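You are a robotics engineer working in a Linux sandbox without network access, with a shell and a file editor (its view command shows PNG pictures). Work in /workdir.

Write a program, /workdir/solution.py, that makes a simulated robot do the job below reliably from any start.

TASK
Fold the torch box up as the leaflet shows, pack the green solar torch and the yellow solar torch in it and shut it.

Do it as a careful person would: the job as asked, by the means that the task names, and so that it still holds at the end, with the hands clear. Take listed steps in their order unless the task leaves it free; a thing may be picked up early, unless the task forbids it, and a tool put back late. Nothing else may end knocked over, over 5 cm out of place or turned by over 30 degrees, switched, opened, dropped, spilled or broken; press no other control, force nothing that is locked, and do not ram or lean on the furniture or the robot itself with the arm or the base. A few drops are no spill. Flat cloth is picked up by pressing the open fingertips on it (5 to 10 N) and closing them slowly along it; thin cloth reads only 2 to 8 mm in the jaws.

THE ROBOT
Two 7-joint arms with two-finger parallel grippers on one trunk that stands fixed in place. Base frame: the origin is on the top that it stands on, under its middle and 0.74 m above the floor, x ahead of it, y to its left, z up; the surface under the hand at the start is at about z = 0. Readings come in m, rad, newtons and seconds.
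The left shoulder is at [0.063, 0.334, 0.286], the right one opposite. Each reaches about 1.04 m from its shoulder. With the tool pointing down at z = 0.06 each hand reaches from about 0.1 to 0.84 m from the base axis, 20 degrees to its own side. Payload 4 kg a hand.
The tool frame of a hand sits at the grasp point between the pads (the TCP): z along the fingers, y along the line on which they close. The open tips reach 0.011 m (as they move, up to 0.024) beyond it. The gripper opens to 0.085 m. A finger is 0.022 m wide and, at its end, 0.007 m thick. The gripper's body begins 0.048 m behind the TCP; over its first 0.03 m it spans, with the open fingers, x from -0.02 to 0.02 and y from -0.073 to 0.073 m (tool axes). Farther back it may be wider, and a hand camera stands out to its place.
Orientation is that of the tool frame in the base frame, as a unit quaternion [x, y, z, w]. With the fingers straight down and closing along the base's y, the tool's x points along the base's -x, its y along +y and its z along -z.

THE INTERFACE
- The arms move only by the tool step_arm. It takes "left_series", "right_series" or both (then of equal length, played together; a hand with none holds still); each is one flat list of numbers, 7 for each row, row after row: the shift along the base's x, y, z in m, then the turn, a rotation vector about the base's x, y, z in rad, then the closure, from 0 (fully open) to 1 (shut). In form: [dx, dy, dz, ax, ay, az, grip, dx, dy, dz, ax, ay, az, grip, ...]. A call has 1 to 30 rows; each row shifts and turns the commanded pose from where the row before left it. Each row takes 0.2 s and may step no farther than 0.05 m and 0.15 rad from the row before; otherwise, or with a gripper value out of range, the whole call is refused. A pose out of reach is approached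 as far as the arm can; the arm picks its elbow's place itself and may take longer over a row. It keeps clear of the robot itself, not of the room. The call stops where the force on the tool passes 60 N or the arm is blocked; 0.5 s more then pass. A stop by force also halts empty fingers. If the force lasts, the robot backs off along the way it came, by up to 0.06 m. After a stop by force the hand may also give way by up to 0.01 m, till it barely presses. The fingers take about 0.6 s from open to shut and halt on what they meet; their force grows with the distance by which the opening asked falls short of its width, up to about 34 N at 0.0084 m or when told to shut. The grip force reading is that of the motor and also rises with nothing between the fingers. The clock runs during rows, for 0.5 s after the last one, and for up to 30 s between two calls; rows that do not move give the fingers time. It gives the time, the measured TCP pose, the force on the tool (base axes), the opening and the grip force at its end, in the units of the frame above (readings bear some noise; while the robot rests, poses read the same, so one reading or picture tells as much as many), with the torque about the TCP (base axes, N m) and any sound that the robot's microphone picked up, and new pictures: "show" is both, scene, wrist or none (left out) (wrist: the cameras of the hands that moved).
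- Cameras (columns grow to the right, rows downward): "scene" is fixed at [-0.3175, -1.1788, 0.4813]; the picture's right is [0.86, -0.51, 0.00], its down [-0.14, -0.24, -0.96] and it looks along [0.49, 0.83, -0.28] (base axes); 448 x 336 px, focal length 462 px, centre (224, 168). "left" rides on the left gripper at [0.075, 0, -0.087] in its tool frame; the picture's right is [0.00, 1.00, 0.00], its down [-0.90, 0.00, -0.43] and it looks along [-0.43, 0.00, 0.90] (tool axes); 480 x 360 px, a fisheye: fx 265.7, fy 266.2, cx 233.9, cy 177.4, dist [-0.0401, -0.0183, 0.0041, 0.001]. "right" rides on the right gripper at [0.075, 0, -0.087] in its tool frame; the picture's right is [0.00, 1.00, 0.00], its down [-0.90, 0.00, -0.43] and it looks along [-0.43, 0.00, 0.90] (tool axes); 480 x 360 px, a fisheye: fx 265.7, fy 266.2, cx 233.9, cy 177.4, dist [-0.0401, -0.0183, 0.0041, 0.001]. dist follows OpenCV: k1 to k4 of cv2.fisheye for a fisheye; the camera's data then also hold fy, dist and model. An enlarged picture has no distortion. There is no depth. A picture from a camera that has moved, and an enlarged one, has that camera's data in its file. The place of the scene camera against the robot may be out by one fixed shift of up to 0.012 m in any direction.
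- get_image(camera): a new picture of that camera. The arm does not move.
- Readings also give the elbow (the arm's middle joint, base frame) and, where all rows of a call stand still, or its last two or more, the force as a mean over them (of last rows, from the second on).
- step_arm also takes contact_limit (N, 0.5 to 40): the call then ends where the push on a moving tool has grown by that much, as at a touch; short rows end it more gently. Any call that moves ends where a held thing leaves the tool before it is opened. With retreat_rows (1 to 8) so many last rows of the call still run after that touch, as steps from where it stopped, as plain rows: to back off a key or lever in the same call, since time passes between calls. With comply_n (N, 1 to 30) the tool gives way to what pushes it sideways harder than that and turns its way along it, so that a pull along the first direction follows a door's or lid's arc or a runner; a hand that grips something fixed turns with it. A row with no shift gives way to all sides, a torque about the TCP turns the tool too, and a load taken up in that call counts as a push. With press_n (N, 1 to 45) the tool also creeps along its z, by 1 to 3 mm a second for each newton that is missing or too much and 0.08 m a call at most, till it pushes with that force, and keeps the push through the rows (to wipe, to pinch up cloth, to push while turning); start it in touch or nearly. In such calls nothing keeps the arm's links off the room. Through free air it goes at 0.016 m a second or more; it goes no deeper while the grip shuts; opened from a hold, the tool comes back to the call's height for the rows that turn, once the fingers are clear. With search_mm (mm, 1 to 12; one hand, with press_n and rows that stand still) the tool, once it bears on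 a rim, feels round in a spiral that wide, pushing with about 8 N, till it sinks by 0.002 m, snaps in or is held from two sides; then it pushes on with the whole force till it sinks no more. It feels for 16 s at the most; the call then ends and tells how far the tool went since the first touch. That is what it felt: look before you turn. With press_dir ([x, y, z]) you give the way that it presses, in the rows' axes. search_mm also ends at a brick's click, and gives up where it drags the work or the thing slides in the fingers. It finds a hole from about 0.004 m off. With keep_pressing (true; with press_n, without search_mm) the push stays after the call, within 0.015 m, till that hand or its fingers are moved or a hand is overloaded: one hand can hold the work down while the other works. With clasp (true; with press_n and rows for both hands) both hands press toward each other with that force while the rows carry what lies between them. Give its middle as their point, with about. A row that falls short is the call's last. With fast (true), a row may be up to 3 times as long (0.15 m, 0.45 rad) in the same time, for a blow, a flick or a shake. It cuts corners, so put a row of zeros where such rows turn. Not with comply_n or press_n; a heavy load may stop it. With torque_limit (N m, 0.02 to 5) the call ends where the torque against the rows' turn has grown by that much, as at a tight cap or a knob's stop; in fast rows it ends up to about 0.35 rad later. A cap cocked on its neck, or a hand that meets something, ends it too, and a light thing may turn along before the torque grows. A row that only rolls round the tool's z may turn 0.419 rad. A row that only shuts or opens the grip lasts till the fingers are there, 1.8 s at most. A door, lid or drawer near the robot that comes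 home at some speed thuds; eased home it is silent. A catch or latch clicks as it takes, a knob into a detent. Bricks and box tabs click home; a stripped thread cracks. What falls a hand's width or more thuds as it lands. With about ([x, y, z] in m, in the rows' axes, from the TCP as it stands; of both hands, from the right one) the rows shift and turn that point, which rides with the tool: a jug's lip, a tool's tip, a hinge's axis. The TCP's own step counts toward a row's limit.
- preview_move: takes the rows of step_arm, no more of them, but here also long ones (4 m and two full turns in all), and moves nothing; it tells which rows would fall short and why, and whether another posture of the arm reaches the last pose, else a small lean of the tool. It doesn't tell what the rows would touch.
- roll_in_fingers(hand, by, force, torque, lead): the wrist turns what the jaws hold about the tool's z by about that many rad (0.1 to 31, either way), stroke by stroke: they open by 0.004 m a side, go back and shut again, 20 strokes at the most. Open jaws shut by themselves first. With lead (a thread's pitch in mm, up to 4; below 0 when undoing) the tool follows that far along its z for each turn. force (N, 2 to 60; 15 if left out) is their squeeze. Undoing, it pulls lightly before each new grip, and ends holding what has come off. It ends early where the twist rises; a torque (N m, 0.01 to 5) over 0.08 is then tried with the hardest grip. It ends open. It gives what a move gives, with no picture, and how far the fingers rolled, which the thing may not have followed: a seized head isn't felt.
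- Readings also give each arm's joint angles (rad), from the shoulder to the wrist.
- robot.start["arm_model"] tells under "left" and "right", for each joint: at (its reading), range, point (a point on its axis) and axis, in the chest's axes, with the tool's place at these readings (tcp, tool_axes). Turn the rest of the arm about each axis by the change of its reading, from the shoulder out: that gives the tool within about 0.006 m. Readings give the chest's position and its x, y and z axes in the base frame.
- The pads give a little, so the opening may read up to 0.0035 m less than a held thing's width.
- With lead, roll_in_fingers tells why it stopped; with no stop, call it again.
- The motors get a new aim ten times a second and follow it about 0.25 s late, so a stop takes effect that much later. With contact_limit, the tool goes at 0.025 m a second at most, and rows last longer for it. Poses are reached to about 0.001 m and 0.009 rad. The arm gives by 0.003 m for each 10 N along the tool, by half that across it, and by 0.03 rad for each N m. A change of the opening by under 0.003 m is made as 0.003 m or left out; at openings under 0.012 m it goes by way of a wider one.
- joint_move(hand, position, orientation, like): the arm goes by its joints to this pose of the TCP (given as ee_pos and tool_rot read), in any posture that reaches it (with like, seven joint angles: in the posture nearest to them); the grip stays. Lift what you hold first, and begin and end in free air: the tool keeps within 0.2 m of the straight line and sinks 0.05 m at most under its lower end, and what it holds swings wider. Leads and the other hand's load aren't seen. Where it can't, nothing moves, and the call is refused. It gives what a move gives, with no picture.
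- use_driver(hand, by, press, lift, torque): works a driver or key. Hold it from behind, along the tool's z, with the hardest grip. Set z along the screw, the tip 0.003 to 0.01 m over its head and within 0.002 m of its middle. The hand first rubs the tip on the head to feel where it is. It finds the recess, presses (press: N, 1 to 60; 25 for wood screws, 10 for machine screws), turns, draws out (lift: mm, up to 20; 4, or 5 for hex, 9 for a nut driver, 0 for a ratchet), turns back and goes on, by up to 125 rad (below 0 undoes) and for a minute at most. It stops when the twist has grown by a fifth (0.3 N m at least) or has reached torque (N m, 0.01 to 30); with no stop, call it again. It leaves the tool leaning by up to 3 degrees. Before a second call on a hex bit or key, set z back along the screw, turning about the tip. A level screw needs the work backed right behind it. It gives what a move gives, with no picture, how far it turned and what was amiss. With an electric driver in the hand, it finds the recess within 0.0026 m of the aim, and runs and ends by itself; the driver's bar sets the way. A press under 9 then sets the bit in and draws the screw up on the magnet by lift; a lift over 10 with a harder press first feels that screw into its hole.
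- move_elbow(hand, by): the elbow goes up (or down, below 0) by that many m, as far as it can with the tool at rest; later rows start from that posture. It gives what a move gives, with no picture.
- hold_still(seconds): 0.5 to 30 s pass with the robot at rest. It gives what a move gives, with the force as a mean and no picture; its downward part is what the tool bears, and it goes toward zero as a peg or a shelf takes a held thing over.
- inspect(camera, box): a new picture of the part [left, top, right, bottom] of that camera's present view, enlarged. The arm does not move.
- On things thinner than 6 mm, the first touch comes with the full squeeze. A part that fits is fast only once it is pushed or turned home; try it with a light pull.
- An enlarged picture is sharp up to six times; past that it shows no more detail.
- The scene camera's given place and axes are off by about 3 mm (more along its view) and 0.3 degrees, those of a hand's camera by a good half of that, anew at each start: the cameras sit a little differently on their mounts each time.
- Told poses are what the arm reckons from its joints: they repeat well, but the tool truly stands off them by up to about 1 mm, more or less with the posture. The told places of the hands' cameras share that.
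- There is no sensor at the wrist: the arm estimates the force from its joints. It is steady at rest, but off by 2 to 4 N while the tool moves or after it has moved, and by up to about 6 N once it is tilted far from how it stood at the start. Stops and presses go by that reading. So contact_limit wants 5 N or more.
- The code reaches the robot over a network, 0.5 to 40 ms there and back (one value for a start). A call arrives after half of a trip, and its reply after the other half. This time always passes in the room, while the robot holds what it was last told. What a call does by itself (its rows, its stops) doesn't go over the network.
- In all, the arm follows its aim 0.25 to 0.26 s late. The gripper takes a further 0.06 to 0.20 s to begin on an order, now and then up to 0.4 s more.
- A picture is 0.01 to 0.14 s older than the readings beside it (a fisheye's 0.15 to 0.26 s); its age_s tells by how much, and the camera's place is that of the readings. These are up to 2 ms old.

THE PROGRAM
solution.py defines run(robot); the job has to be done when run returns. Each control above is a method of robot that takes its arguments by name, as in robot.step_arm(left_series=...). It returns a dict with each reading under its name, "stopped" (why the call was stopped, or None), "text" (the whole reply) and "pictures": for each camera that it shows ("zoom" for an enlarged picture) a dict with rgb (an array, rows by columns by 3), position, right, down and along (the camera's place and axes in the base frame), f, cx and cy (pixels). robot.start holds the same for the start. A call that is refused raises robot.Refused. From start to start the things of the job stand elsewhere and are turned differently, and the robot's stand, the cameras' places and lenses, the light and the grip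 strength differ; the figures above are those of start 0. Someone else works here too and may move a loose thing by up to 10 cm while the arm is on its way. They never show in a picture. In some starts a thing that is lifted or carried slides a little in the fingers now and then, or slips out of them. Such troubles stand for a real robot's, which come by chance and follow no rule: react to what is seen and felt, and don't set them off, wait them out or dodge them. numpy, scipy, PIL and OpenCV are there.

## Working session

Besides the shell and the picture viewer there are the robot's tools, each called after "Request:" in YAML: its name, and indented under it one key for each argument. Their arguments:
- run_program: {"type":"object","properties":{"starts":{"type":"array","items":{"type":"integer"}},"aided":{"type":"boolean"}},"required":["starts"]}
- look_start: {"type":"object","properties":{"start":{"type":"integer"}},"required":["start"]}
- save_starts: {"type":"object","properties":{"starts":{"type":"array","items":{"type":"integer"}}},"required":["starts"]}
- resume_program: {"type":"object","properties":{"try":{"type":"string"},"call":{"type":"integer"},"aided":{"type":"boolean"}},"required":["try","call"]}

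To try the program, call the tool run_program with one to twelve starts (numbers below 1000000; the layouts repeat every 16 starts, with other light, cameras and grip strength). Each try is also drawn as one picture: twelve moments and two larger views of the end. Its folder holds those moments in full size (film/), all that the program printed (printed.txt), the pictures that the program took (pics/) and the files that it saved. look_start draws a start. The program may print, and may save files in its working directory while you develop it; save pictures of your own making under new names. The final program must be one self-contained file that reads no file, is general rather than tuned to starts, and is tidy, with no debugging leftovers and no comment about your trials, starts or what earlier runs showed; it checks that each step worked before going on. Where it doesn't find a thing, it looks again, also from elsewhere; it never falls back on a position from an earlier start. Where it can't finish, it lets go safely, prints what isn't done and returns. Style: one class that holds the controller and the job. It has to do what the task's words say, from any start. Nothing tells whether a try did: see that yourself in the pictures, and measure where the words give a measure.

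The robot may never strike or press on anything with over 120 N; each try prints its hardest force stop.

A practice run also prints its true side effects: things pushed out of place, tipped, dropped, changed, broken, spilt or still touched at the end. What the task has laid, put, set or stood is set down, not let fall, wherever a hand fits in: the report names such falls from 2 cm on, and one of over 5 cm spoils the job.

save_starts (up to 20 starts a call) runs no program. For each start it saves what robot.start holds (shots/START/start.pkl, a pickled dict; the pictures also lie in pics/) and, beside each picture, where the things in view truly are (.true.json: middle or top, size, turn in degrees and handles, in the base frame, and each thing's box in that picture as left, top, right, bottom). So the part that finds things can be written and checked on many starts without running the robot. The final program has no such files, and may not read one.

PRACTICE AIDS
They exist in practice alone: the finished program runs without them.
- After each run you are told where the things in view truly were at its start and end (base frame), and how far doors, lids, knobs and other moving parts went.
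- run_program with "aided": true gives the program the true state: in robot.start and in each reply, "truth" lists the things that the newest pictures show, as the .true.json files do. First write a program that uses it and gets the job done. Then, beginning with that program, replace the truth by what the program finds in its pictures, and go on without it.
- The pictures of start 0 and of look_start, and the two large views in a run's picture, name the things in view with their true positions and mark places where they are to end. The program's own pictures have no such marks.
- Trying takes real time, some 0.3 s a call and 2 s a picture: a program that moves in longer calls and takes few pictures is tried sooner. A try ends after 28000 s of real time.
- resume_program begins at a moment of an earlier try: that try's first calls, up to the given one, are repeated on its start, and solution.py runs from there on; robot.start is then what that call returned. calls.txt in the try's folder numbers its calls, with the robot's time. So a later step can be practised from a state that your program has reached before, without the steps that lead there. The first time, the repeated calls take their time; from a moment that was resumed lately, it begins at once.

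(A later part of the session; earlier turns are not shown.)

```bash
cd /workdir && ls runs | tail -8 && ls runs/116_start244 && cat mk.sh res.sh lg.sh && sed -n 1,80p runs/116_start244/log.txt | cut -c1-300
```

```text
112_start215
113_start215
114_start215
115_start215
116_start240
116_start244
116_start249
116_start254
calls.txt
film
film.png
log.txt
pics
printed.txt
solution.py
state_111.pkl
state_151.pkl
state_240.pkl
state_6.pkl
#!/bin/bash
cd /workdir; cat src/*.py > main2.py; cat main2.py "$@" > solution.py
python3 -m py_compile solution.py
#!/bin/bash
# res.sh RUN CALL [extra.py]: build a solution that resumes from the saved state
python3 -c "
import base64;print('STATE = %r'%base64.b64encode(open('/workdir/runs/$1/state_$2.pkl','rb').read()).decode())" > /tmp/state.py
/workdir/mk.sh dev/w.py /tmp/state.py "${@:3}"
#!/bin/bash
# lg.sh PREFIX: condensed logs (steps that needed retries, troubles, stops, the end)
for d in /workdir/runs/$1*; do echo "== $(basename $d)"; python3 - $d/log.txt <<'PY'
import sys,re
L=open(sys.argv[1]).read().split('\n'); buf=[]; short=[]
for l in L:
    m=re.match(r'(\d+)-(\d+) (.*): (\S*) ?tries (\d+) t=(\d+)',l)
    if l.startswith('#') and 'survey' in l: print(l[:200]); continue
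    if not m: buf.append(l); continue
    F=max([int(x) for b in buf for x in re.findall(r' F(\d+)',b)]+[0])
    err=max([max(abs(float(x)) for x in e) for b in buf for e in re.findall(r'err\((\S+?),(\S+?),(\S+?)\)',b)]+[0])
    odd=int(m[5])>1 or F>32 or err>4 or any('!!' in b or 'thud' in b or 'passed' in b or 'see2' in b or 'see3' in b for b in buf) or 'shut' in m[3]
    if odd:
        if short: print('  ok:',' '.join(short)); short=[]
        for b in buf: print(b[:170])
        print(l)
    else: short.append('%s:%s/F%d'%(m[1],m[4],F))
    buf=[]
if short: print('  ok:',' '.join(short))
for b in buf:
    if b: print(b[:170])
PY
done
  !! FAKE survey shift 3
!! While trying to find the blank and the torches: the blank is not in sight.
#111 survey (0.114,0.153,173.0)  table [0.013 0.148 0.   ] torches [array([   0.238,   -0.258, -172.5  ]), array([  0.209,   0.521, 154.5  ])] leaflet [-0.101  0.02  -0.13   0.439]
6-111 find the blank and the torches:  tries 2 t=191
   [139] pry 3.7/-2.0 4.3 4.3 4.5 6.0 4.8
  #151 see1 (0.114,0.153,172.9) ls=88/None lfe=-29/None lbe=-29/None ag 0.976 st 0.004 F30
111-151 raise the left side: l15 tries 1 t=298
  #158 grasp left w=41.9 [ 0.249 -0.256  0.029] None
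  #177 see1 (0.114,0.153,172.9)  ag 0.976 st 0.003 F5
  #201 see1 (0.270,-0.058,-180.0)  ag 0.985 st 0.004 F4
   [223] pry 1.3/-1.7 2.2 3.7 4.3
  #240 see1 (0.270,-0.059,-179.9) rs=92/None rfe=-30/None rbe=-30/None lbe=-27/None ag 0.981 st 0.004 F26
151-240 raise the right side: l28 tries 1 t=481
   [261] heard: thud, thud
!! While trying to fold the left back ear in: the box does not look as it should.
!! While trying to fold the left back ear in: the box does not look as it should.
!! While trying to fold the left back ear in: the box does not look as it should.
!! While trying to fold the left back ear in: the box does not look as it should.
!! While trying to fold the left back ear in: the box does not look as it should.
!! While trying to fold the left back ear in: the box does not look as it should.
!! While trying to fold the left back ear in: the box does not look as it should.
!! While trying to fold the left back ear in: the box does not look as it should.
240-488 fold the left back ear in: r30 tries 8 t=1004
!! Not done: the robot could not fold the left back ear in, and the steps after that are left.
```

```bash
cd /workdir && cat src/a_head.py src/b_motion.py
```

```text
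"""Fold the torch box, pack the two solar torches in it and shut it."""
import collections
import contextlib
import functools
import itertools
import re

import cv2
import numpy as np
from scipy.ndimage import minimum_filter
from scipy.spatial import cKDTree
from scipy.spatial.transform import Rotation

HANDS = ("left", "right")
UP = np.array([0.0, 0.0, 1.0])

# The blank, in m. u runs across it and v along it toward the lid, both from the middle of its floor.
CARD = 0.002
SIDE_U, WING_U, END_V, EAR_V, FLAP_V = 0.1037, 0.100, 0.082, 0.080, 0.305
WALL, FRONT, LID, FLAP, WING = 0.066, 0.135, 0.157, 0.058, 0.059
SIDES, ENDS = {1: "right", -1: "left"}, {-1: "front", 1: "back"}
ROCKERS = {"floor": "back wall", "back wall": "floor"}
# Where a finger can push the right half of the flat blank: u, v and the heading of the push.
RIM = ((0.1695, 0, 180), (0.1685, 0.1, 180), (0.1685, -0.1, 180), (0.159, 0.247, 180), (0.1, -0.185, 180),
       (0.09, 0.335, 180), (0.132, -0.1395, 90), (0.02, -0.217, 90), (0.07, 0.363, -90))

# The torch's cross sections, in m: place along it toward the head, half width, half height, height of the middle.
TORCH = ((-0.0855, 0.020, 0.014, 0.014), (0.036, 0.022, 0.017, 0.025),
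         (0.066, 0.029, 0.029, 0.029), (0.0855, 0.030, 0.030, 0.030))
SOLAR_CELL = ((-0.058, 0.012, 0.0355), (0.0275, 0.012, 0.042), (0.0275, -0.012, 0.042), (-0.058, -0.012, 0.0355))
TORCH_GRIP = np.array([-0.014, 0.0, 0.029])
TABLE_HALF = np.array([0.349, 0.599])

# The arm and the hand, in m.
UPPER_ARM, FOREARM, WRIST = 0.4208, 0.3143, 0.3095
TIP, PAD_HALF, PAD_THICK, OPENING = 0.0237, 0.011, 0.0075, 0.085
# The hand as balls: x, y, y for each m of opening, z, z for full closure, radius. The first three are its camera.
HAND = np.array([[0.08, 0, 0, -0.1, 0, 0.028], [0.055, 0.025, 0, -0.172, 0, 0.025], [0.055, -0.025, 0, -0.172, 0, 0.025],
                 [0, 0, 0, -0.055, 0, 0.022], [0, 0, 0, -0.09, 0, 0.04], [0, 0, 0, -0.125, 0, 0.041]]
                + [[0, side * y, side * spread, z, closing, radius] for side in (1, -1) for y, spread, z, closing, radius in
                   ((0.002, 0.5, 0.0, 0.012, 0.012), (0.003, 0.5, -0.017, 0.012, 0.013), (0.015, 0.5, -0.036, 0.01, 0.018),
                    (0.031, 0.3, -0.058, 0.014, 0.02), (0.046, 0.075, -0.08, 0.018, 0.02))])
ARM_BALLS = 20
# What the balls of upper arm and forearm grow by toward the other arm, since the elbow picks its own place.
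BERTH = np.outer(np.interp(range(ARM_BALLS + len(HAND)), (0, 4, 9, 16), (0.005, 0.03, 0.03, 0)), [0, 0, 0, 1])

# Where the left hand looks from (the right one from opposite): x, y and the heading of its camera.
NEAR_STATIONS = ((0.3, 0.55, 0), (0.28, 0.52, 90), (0.3, 0.13, 0), (0.26, 0.08, -90), (0.24, 0.1, 180))
FAR_STATIONS = ((0.45, 0.3, 0), (0.14, 0.62, 90), (-0.12, 0.58, 90), (-0.22, 0.42, 180))
# Where the box is best worked on: x, and how far from the robot's middle the way that its lid points.
TRAY_STATION, LID_STATION = (0.27, 0.06), (0.245, -0.145)
HOVER, LIFT, SCANT, AMPLE = 0.07, 0.09, 0.004, 0.03
ATTEMPTS = 8
POSE_SPREAD = {"x": 0.02, "y": 0.02, "yaw": 5.0}
# The grid on which drags round corners are sought, and how many of its steps a new grasp is worth.
GRID, REGRASP = np.array([0.02, 0.025, 12.0]), 12

Plan = collections.namedtuple("Plan", "room hand stroke pin filled")


class Trouble(Exception):
    """A step did not go as planned."""


# ---------------------------------------------------------------------- geometry

def unit(v):
    v = np.asarray(v, float)
    return v / (np.linalg.norm(v, axis=-1, keepdims=True) + 1e-12)


def turn(axis, degrees):
    return cv2.Rodrigues(unit(axis) * np.radians(degrees))[0]


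def heading(degrees):
    return np.array([np.cos(np.radians(degrees)), np.sin(np.radians(degrees)), 0.0])


def bearing(v):
    return np.degrees(np.arctan2(v[..., 1], v[..., 0]))


def wrap(degrees):
    return (degrees + 180.0) % 360.0 - 180.0


def raised(outward, degrees):
    """A level direction, tilted up."""
    return np.cos(np.radians(degrees)) * outward + np.sin(np.radians(degrees)) * UP


def downward(camera, lean=0.0, toward=None):
    """Tool axes with the fingers down and the camera on the given side, the wrist leaning over."""
    x, y = unit(camera[:2])
    axes = np.array([[x, y, 0.0], [y, -x, 0.0], [0.0, 0.0, -1.0]])
    return turn([-toward[1], toward[0], 0], lean) @ axes if lean else axes


def tip_reach(opening):
    """How far the fingertips stand out beyond the TCP."""
    return TIP + 0.93 * (np.sqrt(0.0568 ** 2 - (opening / 2 - 0.0052) ** 2) - 0.0566)


def shifted(keys, by):
    return [(position + by, axes, grip) for position, axes, grip in keys]


def other(hand):
    return HANDS[1 - HANDS.index(hand)]


def balls(start, end, radius, count):
    """A row of balls, each as x, y, z, radius. The ends may be stacks of points."""
    centres = np.linspace(start, end, count, axis=-2)
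    return np.concatenate([centres, np.full(centres.shape[:-1] + (1,), radius)], axis=-1)


def gap(a, b):
    """The least distance from each set of balls in a to the balls b."""
    square = (a[..., :3] ** 2).sum(-1)[..., None] + (b[:, :3] ** 2).sum(1) - 2 * a[..., :3] @ b[:, :3].T
    return (np.sqrt(np.maximum(square, 0)) - a[..., 3:] - b[:, 3]).min(axis=(-1, -2))


def clearance(a, cloud):
    """The least distance from each set of balls in a to a cloud of points, told up to 0.06 m at least."""
    return (np.minimum(cloud.query(a[..., :3], distance_upper_bound=0.12)[0], 0.12) - a[..., 3]).min(axis=-1, initial=0.12)


def specks(points):
    """Points as balls of no size."""
    return np.column_stack([points, np.zeros(len(points))])


# ---------------------------------------------------------------------- the things' shapes
# A thing is a dict: x, y and yaw, and for the box the angle of each crease that is bent.
# The angles of its floor and back wall are to the table: the empty box can rest on either.

def rim(corners):
    """Points about 0.01 m apart round a polygon."""
    corners = np.array(corners, float)
    return np.vstack([np.linspace(a, b, int(np.linalg.norm(b - a) / 0.01) + 1, endpoint=False)
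                      for a, b in zip(corners, np.roll(corners, -1, axis=0))])


@functools.cache
def panels():
    """For each panel of the blank: its parent, a point of their crease, the crease's axis and its rim."""
    def mirrored(*half):
        return [*half, *((-u, v) for u, v in reversed(half))]

    side = ((103.7, -80), (169.5, -80), (169.5, 80), (103.7, 80))
    ear = ((105, 80), (168.5, 80), (168.5, 120), (158.5, 139.5), (105, 139.5))
    wing = ((100, 153), (112, 155.5), (123, 163), (136, 178), (148, 196), (159, 217), (159, 277), (100, 300))
    table = {"floor": (None, (0, -1), mirrored((103.7, 82), (103.7, -82))),
             "front wall": ("floor", (0, -1), mirrored((103.5, -82), (103.5, -148))),
             "wall top": ("front wall", (0, -1), mirrored((102, -148), (102, -153))),
             "inner wall": ("wall top", (0, -1), mirrored((101, -153), (98, -217))),
             "back wall": (None, (0, 1), mirrored((103.5, 82), (103.5, 148))),
             "lid": ("back wall", (0, 1), mirrored((100, 148), (100, 305))),
             "flap": ("lid", (0, 1), mirrored((95.5, 305), (84, 363)))}
    for s, name in SIDES.items():
        table[f"{name} side"] = ("floor", (s, 0), [(s * u, v) for u, v in side])
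        table[f"{name} wing"] = ("lid", (s, 0), [(s * u, v) for u, v in wing])
        for e, end in ENDS.items():
            table[f"{name} {end} ear"] = (f"{name} side", (0, e), [(s * u, e * v) for u, v in ear])
    return {name: (parent, np.r_[outline[0], 0] / 1000, np.array([way[1], -way[0], 0.0]),
                   rim([(u / 1000, v / 1000, 0) for u, v in outline]))
            for name, (parent, way, outline) in table.items()}


def place(thing):
    return np.array([thing["x"], thing["y"], 0.0])


def pose_of(thing):
    return np.array([thing[key] for key in POSE_SPREAD])


def posed(pose):
    return {"x": pose[0], "y": pose[1], "yaw": wrap(pose[2])}


def spins(poses):
    return Rotation.from_euler("z", poses[:, 2:], degrees=True).as_matrix()


def carried(points, poses):
    """For each pose (x, y, yaw) of a thing, where the points lie that are given for it at the origin."""
    return points @ spins(poses).transpose(0, 2, 1) + poses[:, None] * [1, 1, 0]


def grid_steps(poses, pose):
    """By how many steps of the grid the poses differ from one pose, in x, y and yaw."""
    return abs(np.column_stack([poses[:, :2] - pose[:2], wrap(poses[:, 2] - pose[2])])) / GRID


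def card_frames(box):
    """For each panel, the turn and shift that take it from the flat blank to where it is."""
    frames = {None: (turn(UP, box["yaw"]), place(box) + CARD / 2 * UP)}
    for name, (parent, crease, axis, _) in panels().items():
        axes, origin = frames[parent]
        spin = turn(axis, box[name]) if box.get(name) else np.eye(3)
        frames[name] = axes @ spin, origin + axes @ (crease - spin @ crease)
    return frames


def card_faces(box):
    frames = card_frames(box)
    return [panel[3] @ frames[name][0].T + frames[name][1] for name, panel in panels().items()]


def torch_frame(torch):
    """The turn and shift that take a torch to where it lies; it has a tilt if one of its ends rests on something."""
    tilt = torch.get("tilt", 0.0)
    return turn(UP, torch["yaw"]) @ turn([0, -1, 0], tilt), place(torch) + TORCH[-1][0] * abs(np.sin(np.radians(tilt))) * UP


def torch_faces(torch):
    (axes, origin), around = torch_frame(torch), np.radians(np.arange(0, 360, 30))
    rings = np.array([np.column_stack([np.full(12, x), wide * np.cos(around), z + high * np.sin(around)])
                      for x, wide, high, z in TORCH]) @ axes.T + origin
    return [rings[0], rings[-1]] + [np.r_[rings[:, i - 1], rings[::-1, i]] for i in range(12)]


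def cell_faces(torch):
    axes, origin = torch_frame(torch)
    return [rim(SOLAR_CELL) @ axes.T + origin]


def leaflet_faces(leaflet):
    """A sheet that leans back from its lower edge."""
    corners = [(-0.21, 0, 0), (0.21, 0, 0), (0.21, 0.153, 0.265), (-0.21, 0.153, 0.265)]
    return [rim(corners) @ turn(UP, leaflet["yaw"]).T + place(leaflet)]


def table_faces(table):
    return [np.array([(1, 1, 0), (1, -1, 0), (-1, -1, 0), (-1, 1, 0)]) * [*TABLE_HALF, 0] @ turn(UP, table["yaw"]).T + place(table)]


def covering(faces, rounds=5):
    """Points all over the faces."""
    return np.vstack([face + (face.mean(0) - face) * i / rounds for face in faces for i in range(rounds)])


def torch_points(torch):
    return np.vstack([rim(face)[::2] for face in torch_faces(torch)[::2]])


# ---------------------------------------------------------------------- pictures
# A view is a dict: a fisheye's place, axes and lens, and for each kind of thing a map of the picture
# that holds 1 where it shows, -1 where it does not, and 0 where something may hide it.

def bend(view, angle):
    return angle * np.polyval([*view["dist"][::-1], 1.0], np.minimum(angle, 1.2) ** 2)


def project(view, points):
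    local = (points - view["position"]) @ view["axes"]
    angle = np.arctan2(np.hypot(local[..., 0], local[..., 1]), local[..., 2])
    return view["centre"] + view["focal"] * unit(local[..., :2]) * bend(view, angle)[..., None]


def rays(view, pixels):
    flat = (pixels - view["centre"]) / view["focal"]
    angles = np.linspace(0, 1.5, 150)
    angle = np.interp(np.linalg.norm(flat, axis=-1, keepdims=True), bend(view, angles), angles)
    return np.concatenate([unit(flat) * np.sin(angle), np.cos(angle)], axis=-1) @ view["axes"].T


def hidden(eye, directions, screen):
    """Which of the directions from the eye meet one of the balls."""
    offsets = screen[:, :3] - eye
    square = (offsets ** 2).sum(1) - screen[:, 3] ** 2
    return (directions @ offsets[square > 0].T > np.sqrt(square[square > 0])).any(axis=-1)


def sample(image, pixels):
    return cv2.remap(image.astype(np.float32), pixels.astype(np.float32), None, cv2.INTER_LINEAR)


def silhouette(view, faces):
    pixels = np.round(16 * project(view, np.vstack(faces))).astype(np.int32)
    mask, first = np.zeros(view["card"].shape, np.uint8), 0
    for face in faces:
        cv2.fillPoly(mask, [pixels[first:first + len(face)]], 1, shift=4)
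        first += len(face)
    return mask


def colour_maps(rgb, covered):
    hsv = cv2.cvtColor(cv2.GaussianBlur(rgb.astype(np.float32) / 255, (0, 0), 0.7), cv2.COLOR_RGB2HSV)
    hue, colour, light = hsv.transpose(2, 0, 1)
    dark = cv2.dilate((light < 0.17).astype(np.uint8), np.ones((3, 3))) > 0
    card = (hue > 15) & (hue < 50) & (colour > 0.2) & (colour < 0.62)
    table = (hue > 135) & (hue < 180) & (colour > 0.2) & (light > 0.24)
    yellow = (hue > 44) & (hue < 75) & (colour > np.where(hue > 53, 0.45, 0.62))
    green = (hue > 75) & (hue < 135) & (colour > 0.52)
    torch = (yellow | green) & ~dark
    near_torch = cv2.dilate(cv2.morphologyEx(torch.astype(np.uint8), cv2.MORPH_OPEN, np.ones((3, 3))), np.ones((9, 9))) > 0
    printed_card = cv2.morphologyEx(card.astype(np.uint8), cv2.MORPH_CLOSE, np.ones((7, 7))) > 0
    paper = (colour < 0.17) & (light > 0.72)
    kinds = {"card": (card & ~near_torch & ~dark, ~printed_card & ~near_torch & ~dark),
             "table": (table, ~table & ~card & ~near_torch & ~paper),
             "torch": (torch, card & (hue < 46) & (light > 0.3) & ~dark | table),
             "cell": ((light < 0.25) & ~torch, torch | table | card & ~dark),
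             "green": (green & ~dark, yellow & ~dark), "paper": (paper, table)}
    return {kind: (yes.astype(np.int8) - no) * ~covered for kind, (yes, no) in kinds.items()}


def charted(views):
    """What most of the views show at each point of the table's plane, as a view from far overhead."""
    cells = np.mgrid[-0.7:0.9:0.004, -1:1:0.004, 0:1][..., 0].transpose(1, 2, 0)
    pixels = [project(view, cells) for view in views]
    chart = {"cells": cells, "position": np.array([0, 0, 100.0]), "axes": np.array([[0, 1, 0], [1, 0, 0], [0, 0, -1.0]]),
             "centre": np.array([1, 0.7]) / 0.004, "focal": 100 / 0.004, "dist": []}
    for kind in ("card", "table", "torch", "paper"):
        chart[kind] = np.clip(sum(sample(view[kind], p) for view, p in zip(views, pixels)).round(), -1, 1).astype(np.int8)
    chart["table"][chart["table"] < 0] = -5
    return chart


def overlap(views, kind, faces):
    """By how many pixels those that bear the faces out outnumber those that speak against them."""
    return sum(int((silhouette(view, faces).view(np.int8) * view[kind]).sum(dtype=np.int32)) for view in views)


def agreement(views, kind, faces):
    """The share of the telling pixels that bear the faces out, and the number of those that do."""
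    seen = np.concatenate([view[kind][silhouette(view, faces) > 0] for view in views])
    return (seen > 0).sum() / max((seen != 0).sum(), 1), (seen > 0).sum()


def strays(views, faces):
    """The number of pixels of card that hang together with the faces but lie well outside them."""
< truncated lines 336-431 >
...s = 0.7 / np.sqrt(1 + (5 * offsets / reach) ** 2)
            rows.append(100 * (slopes * normals).sum(2).T * weights[:, None])
            errors.append(offsets * weights)
        change += scale * np.linalg.lstsq(np.vstack(rows), np.concatenate(errors), rcond=None)[0]
    return moved(change), {hand: change[mount] for hand, mount in mounts.items()}


class TorchPacker:
    def __init__(self, robot):
        self.robot, self.reading = robot, robot.start
        self.aim = {hand: self.pose(hand) for hand in HANDS}
        self.grip = {hand: float(np.clip(1 - self.width(hand) / OPENING, 0, 1)) for hand in HANDS}
        self.shoulder = {hand: np.r_[robot.start["arm_model"][hand]["point"][0][:2], robot.start["chest position"][2]]
                         for hand in HANDS}
        self.column = {hand: balls(self.shoulder[hand] * [1, 1, 0], self.shoulder[hand], 0.05, 7) for hand in HANDS}
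        self.post = np.vstack([[[0, 0, 0.0, 0.052], [0, 0, 0.035, 0.05]],
                               balls([0.052, 0, 0.11], [-0.08, 0, 0.11], 0.025, 6),
                               balls([0, 0, 0.1], [-0.12, 0, 0.85], 0.022, 22)])
        self.mount = {hand: np.zeros(6) for hand in HANDS}
        self.camera = {}
        self.holding = dict.fromkeys(HANDS)
        self.box, self.torches, self.packed = None, [], []
        self.table = None
        self.leaflet, self.footprint = cKDTree(np.zeros((0, 3))), np.zeros((0, 4))
        self.outcomes = [{}]
        self.attempt = self.clicks = 0
        self.wary = True

    # ------------------------------------------------------------------ readings and rows

    def pose(self, hand):
        return (np.array(self.reading[hand + "_ee_pos"]),
                Rotation.from_quat(self.reading[hand + "_tool_rot"]).as_matrix())

    def width(self, hand):
        return self.reading[hand + "_grip_width"]

    def force(self, hand):
        return np.array(self.reading[hand + "_ft_force"])

    def call(self, name, **arguments):
        try:
            reply = getattr(self.robot, name)(**arguments)
        except self.robot.Refused as refusal:
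            raise Trouble(f"the robot refused {name}: {refusal}") from refusal
        if "left_ee_pos" in reply:
            self.reading = reply
        self.clicks += sum(line.count("click") for line in reply["text"].splitlines() if line.startswith("heard"))
        return reply

    def divided(self, hand, keys, step, swing):
        """A key for each row on the way through the keys: (position, axes) or (position, axes, grip), None for no change."""
        path = [(*self.aim[hand], self.grip[hand])]
        for key in keys:
            position, axes, grip = path[-1]
            shift = np.zeros(3) if key[0] is None else key[0] - position
            spin = np.zeros(3) if key[1] is None else Rotation.from_matrix(key[1] @ axes.T).as_rotvec()
            closing = key[2] - grip if len(key) > 2 else 0.0
            count = int(np.ceil(max(np.linalg.norm(shift) / step, np.linalg.norm(spin) / swing, 0.5) - 1e-6))
            path += [(position + part * shift, cv2.Rodrigues(part * spin)[0] @ axes, grip + part * closing)
                     for part in np.arange(1, count + 1) / count]
        return path[1:]

    def move(self, hand, keys, step=0.04, swing=0.14, rest=0, **options):
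        """Play the keys. Tells whether the call ended at a touch that was asked for."""
        path = self.divided(hand, [*keys, *[(None, None)] * rest], step, swing)
        while path:
            part, path = path[:30], path[30:]
            rows = [[*(b[0] - a[0]), *Rotation.from_matrix(b[1] @ a[1].T).as_rotvec(), np.clip(b[2], 0, 1)]
                    for a, b in zip([self.aim[hand], *part], part)]
            reply = self.call("step_arm", **{hand + "_series": np.ravel(rows).tolist()}, **options)
            stop = reply["stopped"] or ("short of its aim" if "out of reach" in reply["text"] else "")
            row = re.search(r"row (\d+)", stop)
            done = min(int(row[1]), len(part)) - 1 if row else len(part) - 1
            self.aim[hand], self.grip[hand] = self.pose(hand) if stop else part[done][:2], part[done][2]
            if "as much as was asked" in stop:
                return True
            if "left the tool" in stop and not self.holding[hand]:
                path = self.divided(hand, part[done + 1:] + path or part[-1:], step, swing)
            elif stop:
                raise Trouble(f"the {hand} hand was {stop}")
        return False

    def shift(self, hand, by, **options):
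        return self.move(hand, [(self.aim[hand][0] + by, None)], **options)

    def lower(self, hand, *keys):
        """Go down to a pose at which nothing should be in the way."""
        if self.move(hand, keys, contact_limit=12):
            raise Trouble(f"something is in the way of the {hand} hand")

    def set_grip(self, hand, grip):
        self.move(hand, [(None, None, grip)], rest=2)

    def take_hold(self, hand, what, *grips):
        self.holding[hand] = what
        self.move(hand, [(None, None, grip) for grip in grips], rest=3)

    def release(self, hand, grip):
        self.set_grip(hand, grip)
        self.holding[hand] = None

    def wait(self, seconds):
        self.call("hold_still", seconds=seconds)

    # ------------------------------------------------------------------ the arms' own shape

    def posture(self, hand, positions, axes):
        """For each pose, with the elbow up: the elbow, the last joint's roll and the slack to the joints' ends."""
        offset = positions - WRIST * axes[..., 2] - self.shoulder[hand]
        span, line = np.linalg.norm(offset, axis=-1), unit(offset)
        reach = np.clip(span, 0.2, 0.73)[..., None]
        foot = (UPPER_ARM ** 2 - FOREARM ** 2 + reach ** 2) / (2 * reach)
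        elbow = foot * line + np.sqrt(UPPER_ARM ** 2 - foot ** 2) * unit(UP - line[..., 2:] * line)
        wrist_bend = np.arccos(np.clip((unit(offset - elbow) * axes[..., 2]).sum(-1), -1, 1))
        camera = axes[..., 0] + axes[..., 2, :1] * (axes[..., 2] - UP) / (1 - axes[..., 2, 2:])
        roll = np.radians(wrap(bearing(camera) - bearing(line)))
        slack = np.min([span - 0.243, 0.72 - span, 0.1 * (2.0 - wrist_bend), 0.1 * (2.85 - abs(roll)),
                        0.1 * (2.8 - abs(np.radians(bearing(line)))), np.linalg.norm(offset[..., :2], axis=-1) - 0.14], axis=0)
        return self.shoulder[hand] + elbow, roll, slack

    def arm(self, hand, positions, axes, grips, elbows):
        """For each pose, the balls of the arm and then those of the hand."""
        wrists, grips = positions - WRIST * axes[..., 2], np.asarray(grips)[..., None]
        local = np.stack(np.broadcast_arrays(HAND[:, 0], HAND[:, 1] + HAND[:, 2] * (1 - grips) * OPENING,
                                             HAND[:, 3] + HAND[:, 4] * grips), axis=-1)
        centres = positions[..., None, :] + local @ np.swapaxes(axes, -1, -2)
        return np.concatenate([balls(self.shoulder[hand] + 0 * elbows, elbows, 0.052, 9), balls(elbows, wrists, 0.05, 7),
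                               balls(wrists, positions - 0.165 * axes[..., 2], 0.046, 4),
                               np.concatenate([centres, 0 * centres[..., :1] + HAND[:, 5:]], axis=-1)], axis=-2)

    def shape(self, hand, keys, chained=True):
        """For each key, the balls that the arm fills and its room to its own ends and to what stands fixed."""
        positions, axes, grips = (np.array(part) for part in zip(*keys))
        elbows, roll, slack = self.posture(hand, positions, axes)
        if chained:
            slack[1:][abs(np.diff(roll)) > np.pi] = -1.0
        filled = self.arm(hand, positions, axes, grips, elbows)
        columns = np.minimum(gap(filled[:, ARM_BALLS - 4:], self.column[hand]), gap(filled, self.column[other(hand)]))
        round_post = np.maximum(positions[:, 0] + 0.05, positions[:, 1] * np.sign(self.shoulder[hand][1]))
        return filled, np.min([slack, columns - 0.006, gap(filled, self.post), clearance(filled, self.leaflet), round_post], axis=0)

    def standing(self, hand):
        """The balls that the arm fills now."""
        return self.arm(hand, *self.pose(hand), 1 - self.width(hand) / OPENING, np.array(self.reading[hand + "_elbow"]))

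    def fixtures(self):
        return np.vstack([self.post, *self.column.values()])

    # ------------------------------------------------------------------ ways through the air

    def sweep(self, hand, points, first_axes, last_axes):
        """Poses along a polyline; the hand spins the way that its last joint has room for."""
        points = np.array(points)
        run = np.r_[0, np.cumsum(np.linalg.norm(np.diff(points, axis=0), axis=1) + 1e-6)]
        leans, rolls = [], []
        for point, axes in ((points[0], first_axes), (points[-1], last_axes)):
            leans.append(unit(np.cross(-UP, axes[:, 2])) * np.arccos(np.clip(-axes[2, 2], -1, 1)))
            wrist, tool = (bearing(point - back * axes[:, 2] - self.shoulder[hand]) for back in (WRIST, 0))
            rolls.append(wrap(bearing(cv2.Rodrigues(-leans[-1])[0] @ axes[:, 0]) - wrist) + wrap(wrist - tool))
        count = int(np.ceil(max(run[-1] / 0.04, abs(rolls[1] - rolls[0]) / 15,
                                np.linalg.norm(leans[1] - leans[0]) / 0.12, 1)))
        poses = []
        for part in np.arange(1, count + 1) / count:
            point = np.array([np.interp(part * run[-1], run, points[:, i]) for i in range(3)])
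            camera = heading(bearing(point - self.shoulder[hand]) + rolls[0] + part * (rolls[1] - rolls[0]))
            poses.append((point, cv2.Rodrigues(leans[0] + part * (leans[1] - leans[0]))[0] @ downward(camera)))
        return poses

    def route(self, hand, start, goal, obstacle, load=None):
        """The shortest way up, across and down from one key to another that clears the other arm's balls, or None.

        load holds the points of what the hand carries, in the tool's axes; that stays over the table if it can."""
        things, obstacle = cKDTree(self.things()), obstacle + BERTH
        ends, slack = self.shape(hand, [start, goal], chained=False)
        wanted = min(0.02, slack.min() - 0.004, gap(ends + BERTH, obstacle).min() - 0.004)
        ways = []
        for height in (0.12, 0.17, 0.23, 0.29, 0.35):
            first, last = (np.r_[end[0][:2], max(end[0][2], height)] for end in (start, goal))
            angles = np.linspace(*(bearing(p - self.shoulder[hand]) for p in (first, last)), 7)[1:-1]
            ways.append([first, last])
            ways += [[first, np.array([x, y, (first[2] + last[2]) / 2]), last]
                     for x, y in itertools.product((0.12, 0.2, 0.28, 0.36, 0.44), np.arange(-0.6, 0.61, 0.1))]
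            ways += [[first, *(self.shoulder[hand] * [1, 1, 0] + radius * heading(a) + UP * first[2] for a in angles), last]
                     for radius in (0.27, 0.31, 0.36)]
        ways.sort(key=lambda way: np.linalg.norm(np.diff([start[0], *way, goal[0]], axis=0), axis=1).sum())
        best, best_room = None, min(0.0, wanted - 0.004)
        for way in ways:
            air = [(way[0], start[1], start[2])] + [(*pose, goal[2]) for pose in self.sweep(hand, way, start[1], goal[1])]
            filled, slack = self.shape(hand, air + [goal])
            room = min(slack.min(), gap(filled + BERTH, obstacle).min(), clearance(filled[:-1], things).min() + wanted - 0.02)
            if load is not None and room > best_room:
                borne = specks(np.vstack([position + load @ axes.T for position, axes, _ in air]))
                support = self.support(borne[:, :3].reshape(len(air), -1, 3).mean(1))
                room = min(room, wanted, gap(borne, np.vstack([obstacle, self.fixtures()])) + 0.01,
                           min(clearance(borne, things), clearance(borne, self.leaflet)) - 0.015)
                room *= np.interp(min(0.05, support[0], support[-1]) - support.min(), (0.01, 0.022), (1, 0.4))
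            if room >= wanted:
                return air + [goal]
            if room > best_room:
                best, best_room = air + [goal], room
        return best

    def travel(self, hand, position, axes, grip=None, load=None):
        """Bring the hand through the air to a pose that is itself in the air, in legs after which the elbow catches up."""
        self.aim[hand] = self.pose(hand)
        goal = np.array(position, float), axes, self.grip[hand] if grip is None else grip
        keys = self.route(hand, (*self.aim[hand], self.grip[hand]), goal, self.standing(other(hand)), load)
        if keys is None:
            raise Trouble(f"there is no clear way for the {hand} hand")
        low = position[2] < 0.2
        swings = [bearing(key[0] - self.shoulder[hand]) for key in keys[:len(keys) - low]]
        legs = np.cumsum(abs(np.diff(swings, prepend=swings[0]))) // 40
        for leg in np.unique(legs):
            self.move(hand, [keys[i] for i in np.flatnonzero(legs == leg)], step=0.045 if load is None else 0.03, swing=0.148)
            self.raise_elbow(hand)
        if low:
            self.lower(hand, goal)
        if np.linalg.norm(self.pose(hand)[0] - position) > 0.002:
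            self.aim[hand] = self.pose(hand)
            self.move(hand, [goal], step=0.02)
        self.raise_elbow(hand)

    def raise_elbow(self, hand):
        if np.linalg.norm(self.posture(hand, *self.aim[hand])[0] - self.reading[hand + "_elbow"]) > 0.04:
            self.call("move_elbow", hand=hand, by=0.3)

    def home(self, hand):
        side = np.sign(self.shoulder[hand][1])
        return self.shoulder[hand] * [1, 1, 0] + 0.38 * heading(50 * side) + 0.22 * UP, downward(heading(50 * side)), 1.0

    def go_home(self, hand):
        if np.linalg.norm(self.pose(hand)[0] - self.home(hand)[0]) > 0.01:
            if self.route(hand, (*self.pose(hand), self.grip[hand]), self.home(hand), self.standing(other(hand))) is None:
                self.travel(other(hand), *self.home(other(hand)))
            self.travel(hand, *self.home(hand))
        if abs(self.reading[hand + "_joint angles"][2]) > 0.5:
            with contextlib.suppress(Trouble):
                self.straighten(hand, *self.home(hand)[:2])

    def straighten(self, hand, position, axes):
        like = [-np.radians(50), 0.2, 0, 1.8, 0, 1.3, 0]
        self.call("joint_move", hand=hand, position=[float(x) for x in position],
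                  orientation=Rotation.from_matrix(axes).as_quat().tolist(), like=like)
        self.aim[hand] = self.pose(hand)

    def unwind(self, hand):
        """From any posture, bring an arm to its own side with the elbow up and the camera outward."""
        x, y, z = self.aim[hand][0]
        for key in (((x, y, max(z, 0.32)), None), ((min(x, 0.38), y, 0.36), None, 1.0)):
            with contextlib.suppress(Trouble):
                self.move(hand, [key])
        position, axes, _ = self.home(hand)
        self.straighten(hand, position + 0.1 * UP, axes)
```

```bash
cd /workdir && sed -n 330,440p src/a_head.py; cat src/c_look.py
```

```text
    seen = np.concatenate([view[kind][silhouette(view, faces) > 0] for view in views])
    return (seen > 0).sum() / max((seen != 0).sum(), 1), (seen > 0).sum()


def strays(views, faces):
    """The number of pixels of card that hang together with the faces but lie well outside them."""
    count = 0
    for view in views:
        model = silhouette(view, faces)
        labels = cv2.connectedComponents(cv2.morphologyEx((view["card"] > 0).astype(np.uint8), cv2.MORPH_OPEN, np.ones((5, 5))))[1]
        count += (np.isin(labels, labels[(model > 0) & (labels > 0)]) & (cv2.dilate(model, np.ones((9, 9))) == 0)).sum()
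    return count


def settle(views, kind, shape, starts, step, finest, creases=()):
    """Shift, turn and bend a thing, from each of the starts, till it covers its colour best."""
    best = None
    for thing in starts:
        score, size = overlap(views, kind, shape(thing)), step
        while size >= finest:
            before = score
            for key, by in itertools.product((0, 90, "yaw", *creases), (size, -size)):
                trial = {**thing, **({key: thing[key] + 400 * by} if key in thing else
                                     posed(pose_of(thing) + by * heading(thing["yaw"] + key)))}
                trial_score = overlap(views, kind, shape(trial))
                if trial_score > score + 60 * (key in creases):
                    thing, score = trial, trial_score
            size /= 1 if score > before else 2
        if best is None or score > best[0]:
            best = score, thing
    return {**best[1], "yaw": wrap(best[1]["yaw"])}


def fit_torch(views, torch):
    """Settle a torch by its colour and then, more finely, by its solar cell if that is in sight."""
    torch = settle(views, "torch", torch_faces, [torch], 0.008, 0.001)
    finer = settle(views, "cell", cell_faces, [torch], 0.008, 0.0005)
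    share, pixels = agreement(views, "cell", cell_faces(finer))
    return finer if share > 0.85 and pixels > 400 and np.linalg.norm(place(finer) - place(torch)) < 0.016 else torch


def slide_in_fingers(view, goal):
    """By how much a torch that is held over its goal has slid along itself; nothing if its solar cell does not tell."""
    cell = cell_faces(goal)[0] + LIFT * UP
    slid = max(np.outer(np.arange(-0.04, 0.04, 0.001), heading(goal["yaw"])), key=lambda by: overlap([view], "cell", [cell + by]))
    share, pixels = agreement([view], "cell", [cell + slid])
    return slid * (share > 0.9 and pixels > 1500)


def has_moved(view, box):
    """Whether a view shows the box clearly elsewhere."""
    seen = settle([view], "card", card_faces, [box], 0.032, 0.004)
    gain = overlap([view], "card", card_faces(seen)) - overlap([view], "card", card_faces(box))
    return gain > 3000 and grid_steps(pose_of(seen)[None], pose_of(box)).max() > 0.35


def remounted(view, change):
    """The view with its camera shifted and turned a little, in the camera's own axes."""
    return {**view, "position": view["position"] + view["axes"] @ change[:3],
            "axes": view["axes"] @ cv2.Rodrigues(np.array(change[3:], float))[0]}


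def edge_offsets(view, faces, reach):
    """Along the model's outline: which rim points lie on it, its normals, and how far out the card's edge shows."""
    points = project(view, np.vstack(faces))
    ahead = project(view, np.vstack([np.roll(face, -1, axis=0) for face in faces]))
    index = np.tile(np.arange(len(points)), 2)
    normals = unit(np.r_[ahead - points, points - ahead])[:, ::-1] * [1, -1]
    steps = np.arange(-reach, reach + 1)
    lines = ((points + ahead) / 2)[index, None] + steps[:, None] * normals[:, None]
    model, seen = sample(silhouette(view, faces), lines), sample(view["card"], lines)
    good = ((model[:, steps < -1] > 0.5).all(1) & (model[:, steps > 1] < 0.5).all(1)
            & (sample(view["card"] != 0, lines) > 0.9).all(1) & (seen[:, 0] > 0.9) & (seen[:, -1] < -0.9))
    return index[good], normals[good], seen[good].sum(1) / 2


def fit_card(views, box, spreads, mount_spread=1e-6):
    """Lay the model's outline on the card's edges. Returns the box and a correction for each hand's camera."""
    def middles(values):
        return np.vstack([(face + np.roll(face, -1, axis=0)) / 2 for face in card_faces(values)])

    def moved(change):
        return {**box, **{key: box[key] + change[i] for i, key in enumerate(spreads)}}

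    mounts = {hand: slice(len(spreads) + 6 * i, len(spreads) + 6 * i + 6) for i, hand in enumerate(HANDS)}
    scale = np.r_[list(spreads.values()), np.tile(np.repeat([1.0, 1.7], 3), 2) * mount_spread, 0.5]
    change = np.zeros(len(scale))
    for reach in (12, 8, 5, 5):
        points = middles(moved(change))
        nudged = [middles(moved(change + nudge)) for nudge in 0.01 * np.diag(scale)[:len(spreads)]]
        rows, errors = [np.eye(len(scale))], [-change / scale]
        for told in views:
            mount = mounts[told["hand"]]
            view = remounted(told, change[mount])
            index, normals, offsets = edge_offsets(view, card_faces(moved(change)), reach)
            pixels = project(view, points[index])
            slopes = np.zeros((len(scale), len(index), 2))
            slopes[:len(spreads)] = [project(view, p[index]) - pixels for p in nudged]
            slopes[mount] = [project(remounted(view, nudge), points[index]) - pixels for nudge in 0.01 * np.diag(scale[mount])]
            slopes[-1] = 0.01 * scale[-1] * normals
            offsets = offsets - change[-1]
            weights = 0.7 / np.sqrt(1 + (5 * offsets / reach) ** 2)
            rows.append(100 * (slopes * normals).sum(2).T * weights[:, None])
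            errors.append(offsets * weights)
        change += scale * np.linalg.lstsq(np.vstack(rows), np.concatenate(errors), rcond=None)[0]
    return moved(change), {hand: change[mount] for hand, mount in mounts.items()}

    # ------------------------------------------------------------------ looking

    def screen(self, hand, own):
        """The balls that may hide things from a hand's camera, given those of its own arm."""
        return np.vstack([np.vstack([self.fixtures(), self.standing(other(hand)), own[:ARM_BALLS]]) + [0, 0, 0, 0.008],
                          own[ARM_BALLS + 3:]])

    def view(self, hand):
        self.move(hand, [(None, None)], rest=1)
        picture = self.call("get_image", camera=hand)["pictures"][hand]
        view = remounted({"hand": hand, "position": np.array(picture["position"]), "dist": list(picture["dist"]),
                          "axes": np.column_stack([picture["right"], picture["down"], picture["along"]]),
                          "centre": np.array([picture["cx"], picture["cy"]]),
                          "focal": np.array([picture["f"], picture["fy"]])}, self.mount[hand])
        position, axes = self.pose(hand)
        self.camera[hand] = {**view, "position": (view["position"] - position) @ axes, "axes": axes.T @ view["axes"]}
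        height, width = picture["rgb"].shape[:2]
        pixels = np.stack(np.meshgrid(np.arange(0.5, width, 2), np.arange(0.5, height, 2)), axis=-1)
        covered = hidden(view["position"], rays(view, pixels), self.screen(hand, self.standing(hand)))
        return {**view, **colour_maps(picture["rgb"], covered.repeat(2, 0).repeat(2, 1)[:height, :width])}

    def look(self, spot, targets, before=()):
        """A view from above the spot that shows as many of the targets as can be, from elsewhere than before."""
        options = []
        for hand, angle, dx, dy in itertools.product(HANDS, range(0, 360, 90), (0, 0.06, -0.06, 0.12), (0, 0.08, -0.08, 0.16, -0.16)):
            camera, way = self.camera[hand], heading(self.box["yaw"] + angle)
            axes, eye = downward(way, 10, -way), spot * [1, 1, 0] + 0.02 * way + [dx, dy, 0.39]
            key = eye - axes @ camera["position"], axes, 1.0
            filled, slack = self.shape(hand, [key])
            if min(slack[0], gap(filled[0], self.shape(other(hand), [self.home(other(hand))])[0][0])) < 0.015:
                continue
            pixels = project({**camera, "position": eye, "axes": axes @ camera["axes"]}, targets)
            shown = (abs(pixels - camera["centre"]) < camera["centre"] - 8).all(1)
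            shown &= ~hidden(eye, unit(targets - eye), np.vstack([self.fixtures(), filled[0, :ARM_BALLS], filled[0, ARM_BALLS + 3:]]))
            again = sum(view["hand"] == hand and view["axes"][:, 0] @ axes[:, 1] > 0.7 for view in before)
            options.append((shown.mean() - np.hypot(dx, dy) - again - 0.15 * np.linalg.norm(key[0] - self.pose(hand)[0]), hand, key))
        if not options:
            raise Trouble("no hand can look there")
        _, hand, key = max(options, key=lambda option: option[0])
        self.go_home(other(hand))
        self.travel(hand, *key)
        return self.view(hand)

    def overview(self, stations):
        """Views from high stations, each given for the left hand as x, y and the camera's heading."""
        views = []
        for hand in HANDS:
            side = np.sign(self.shoulder[hand][1])
            self.go_home(other(hand))
            for x, y, camera in stations:
                key = np.array([x, side * y, 0.33]), downward(heading(side * camera)), 1.0
                if self.shape(hand, [key])[1][0] > 0.01:
                    with contextlib.suppress(Trouble):
                        self.travel(hand, *key)
                    views.append(self.view(hand))
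        return views

    def survey(self):
        """Find the table, the blank, the leaflet and the torches, and correct the cameras' mounts on the blank."""
        views = self.overview((NEAR_STATIONS, NEAR_STATIONS + FAR_STATIONS, FAR_STATIONS + NEAR_STATIONS)[self.attempt % 3])
        chart = charted(views)
        self.table = settle([chart], "table", table_faces, [{"x": 0, "y": 0, "yaw": yaw} for yaw in (0, 60, 120)], 0.08, 0.001)
        self.find_leaflet(chart, views)
        card = chart["cells"][(chart["card"] > 0) & (self.support(chart["cells"]) > 0)]
        x, y, _ = np.median(card, axis=0) if len(card) else np.zeros(3)
        box = settle([chart], "card", card_faces, [{"x": x, "y": y, "yaw": yaw} for yaw in range(0, 360, 30)], 0.04, 0.002)
        if agreement([chart], "card", card_faces(box))[0] < 0.92 or any(has_moved(view, box) for view in views):
            raise Trouble("the blank is not in sight")
        self.box, mount = fit_card(views, box, POSE_SPREAD, 0.0015)
        self.mount = {hand: self.mount[hand] + mount[hand] for hand in HANDS}
        torches = self.search_torches([remounted(view, mount[view["hand"]]) for view in views])
        if len(torches) < 2:
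            raise Trouble("the torches are not both in sight")
        self.torches = torches

    def support(self, points):
        """How far inside the table's edge the points lie."""
        return (TABLE_HALF - abs((points[..., :3] - place(self.table)) @ turn(UP, self.table["yaw"])[:, :2])).min(axis=-1)

    def find_leaflet(self, chart, views):
        paper = cv2.morphologyEx((chart["paper"] > 0).astype(np.uint8), cv2.MORPH_OPEN, np.ones((3, 3))) > 0
        points = chart["cells"][paper & (self.support(chart["cells"]) > 0.01)]
        if len(points) > 300:
            x, y, _ = np.median(points, axis=0)
            starts = [{"x": x, "y": y, "yaw": self.table["yaw"] + yaw} for yaw in range(0, 360, 90)]
            faces = leaflet_faces(settle(views, "paper", leaflet_faces, starts, 0.04, 0.002))
            self.leaflet, self.footprint = cKDTree(covering(faces, 12)), specks(faces[0][::2] * [1, 1, 0])

    def search_torches(self, views):
        """The torches that the views show on the table, at most two, the greener one first."""
        chart = charted(views)
        coloured = (chart["torch"] > 0) & (self.support(chart["cells"]) > 0.005)
        count, labels = cv2.connectedComponents(cv2.morphologyEx(coloured.astype(np.uint8), cv2.MORPH_CLOSE, np.ones((7, 7))))
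        blobs = sorted((chart["cells"][labels == label] for label in range(1, count)), key=len, reverse=True)
        found = []
        for blob in [blob for blob in blobs if len(blob) > 40][:5] * 2:
            near = [view for view in views if (sample(view["torch"], project(view, blob[None, ::5] + 0.02 * UP)) > 0).any()]
            if len(found) < 2 and near:
                spots = blob[len(blob) // 8::len(blob) // 4]
                starts = [{"x": x, "y": y, "yaw": yaw} for x, y, _ in spots for yaw in range(0, 360, 60)]
                lying = settle(near, "torch", torch_faces, starts, 0.03, 0.003)
                starts = [{**lying, "yaw": lying["yaw"] + flip, "tilt": tilt} for flip in (0, 180) for tilt in (25, -25)]
                leaning = settle(near, "torch", torch_faces, starts, 0.02, 0.002, ["tilt"])
                better = overlap(near, "torch", torch_faces(leaning)) > 1.1 * overlap(near, "torch", torch_faces(lying))
                torch = fit_torch(near, leaning if better and abs(leaning["tilt"]) > 10 else lying)
                share, pixels = agreement(near, "torch", torch_faces(torch))
                if share > 0.85 and pixels > 500 and self.support(place(torch)) > 0.01:
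                    found.append((-overlap(near, "green", torch_faces(torch)) / pixels, torch))
                    views = [{**view, "torch": np.where(silhouette(view, torch_faces(torch)), np.int8(-1), view["torch"])}
                             for view in views]
        return [torch for _, torch in sorted(found, key=lambda pair: pair[0])]

    def see_box(self, v=0.04):
        """Look at the box anew, from above v: where it is, which of the outcomes came about, and how its panels stand."""
        def likeliest(pose):
            return max(({**guess, **pose} for guess in guesses),
                       key=lambda b: overlap(views, "card", card_faces(b)) + 100 * ({**guesses[0], **pose} == b))

        views, guesses = [], [{**self.box, **outcome} for outcome in self.outcomes]
        guesses += [{**guess, **{a: guess.get(b, 0) for a, b in ROCKERS.items()}}
                    for guess in guesses if any(map(guess.get, ROCKERS)) and not self.packed]
        creases = [name for name in (*ROCKERS, "lid") if self.outcomes[0].get(name)]
        for again in range(3):
            views.append(self.look(self.at(0, v), np.vstack(card_faces(guesses[0]))[::4], views))
            starts = [{**guess, "x": guess["x"] + dx, "y": guess["y"] + dy} for guess in (guesses[0], likeliest({}))
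                      for dx, dy in itertools.product((0, -0.07, 0.07)[:1 + 2 * again], repeat=2)]
            box = settle(views, "card", card_faces, starts, 0.02, 0.002)
            box = settle(views, "card", card_faces, [likeliest({key: box[key] for key in POSE_SPREAD})], 0.016, 0.002, creases)
            box[min(ROCKERS, key=lambda name: box.get(name, 0))] = 0
            box = fit_card(views, box, {**POSE_SPREAD, **self.loose(box)})[0]
            share, pixels = agreement(views, "card", card_faces(box))
            if share > 0.92 and pixels > 8000 and strays(views, card_faces(box)) < 0.12 * pixels:
                self.box, self.outcomes = box, [{}]
                return views
        raise Trouble("the box does not look as it should")

    @staticmethod
    def loose(box):
        """The creases whose angle may differ from what was last known, and by how many degrees."""
        locked = box.get("inner wall") == 90
        spreads = {}
        for name in panels():
            if box.get(name) and not (name.endswith("ear") and box[name] > 45) and name not in ("wall top", "inner wall"):
                spreads[name] = 0.7 if locked and (name.endswith("side") or name == "front wall") else 4.0
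        return spreads

    def check_box(self, view):
        """With a hand about to go down: make sure that nobody has moved the box."""
        if self.wary and has_moved(view, self.box):
            self.wary = False
            raise Trouble("the box is not where it was")

    def stowed(self, torch):
        """Whether a torch lies in the box, clear of where the wings and the flap go, and leaves room for another."""
        u, v, _ = ((torch_points(torch) - place(self.box)) @ turn(UP, self.box["yaw"])).T
        return (self.angle("inner wall") == 90 and not torch.get("tilt") and abs(u).max() < WING_U - CARD
                and any(low < v.min() and v.max() < high for low, high in ((-0.066, 0.02), (0.002, END_V + CARD))))

    def count_packed(self, torch):
        self.torches.remove(torch)
        self.packed.append(((place(torch) - place(self.box)) @ self.along, wrap(torch["yaw"] - self.box["yaw"])))

    def see_torches(self):
        """Find both torches anew, from above where they were or else from all round.

        No more of them count as packed than before, so one that has fallen into the box is yet to be laid there."""
        views = [self.look(place(torch), torch_points(torch)) for torch in self.torches]
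        views.append(self.look(place(self.box), card_faces(self.box)[0], views))
        for stations in ((), NEAR_STATIONS, FAR_STATIONS):
            views += self.overview(stations) if stations else []
            torches = self.search_torches(views)
            if len(torches) == 2:
                count, self.torches, self.packed = len(self.packed), torches, []
                for torch in list(filter(self.stowed, torches))[:count]:
                    self.count_packed(torch)
                return
        raise Trouble("the torches are not both in sight")
```

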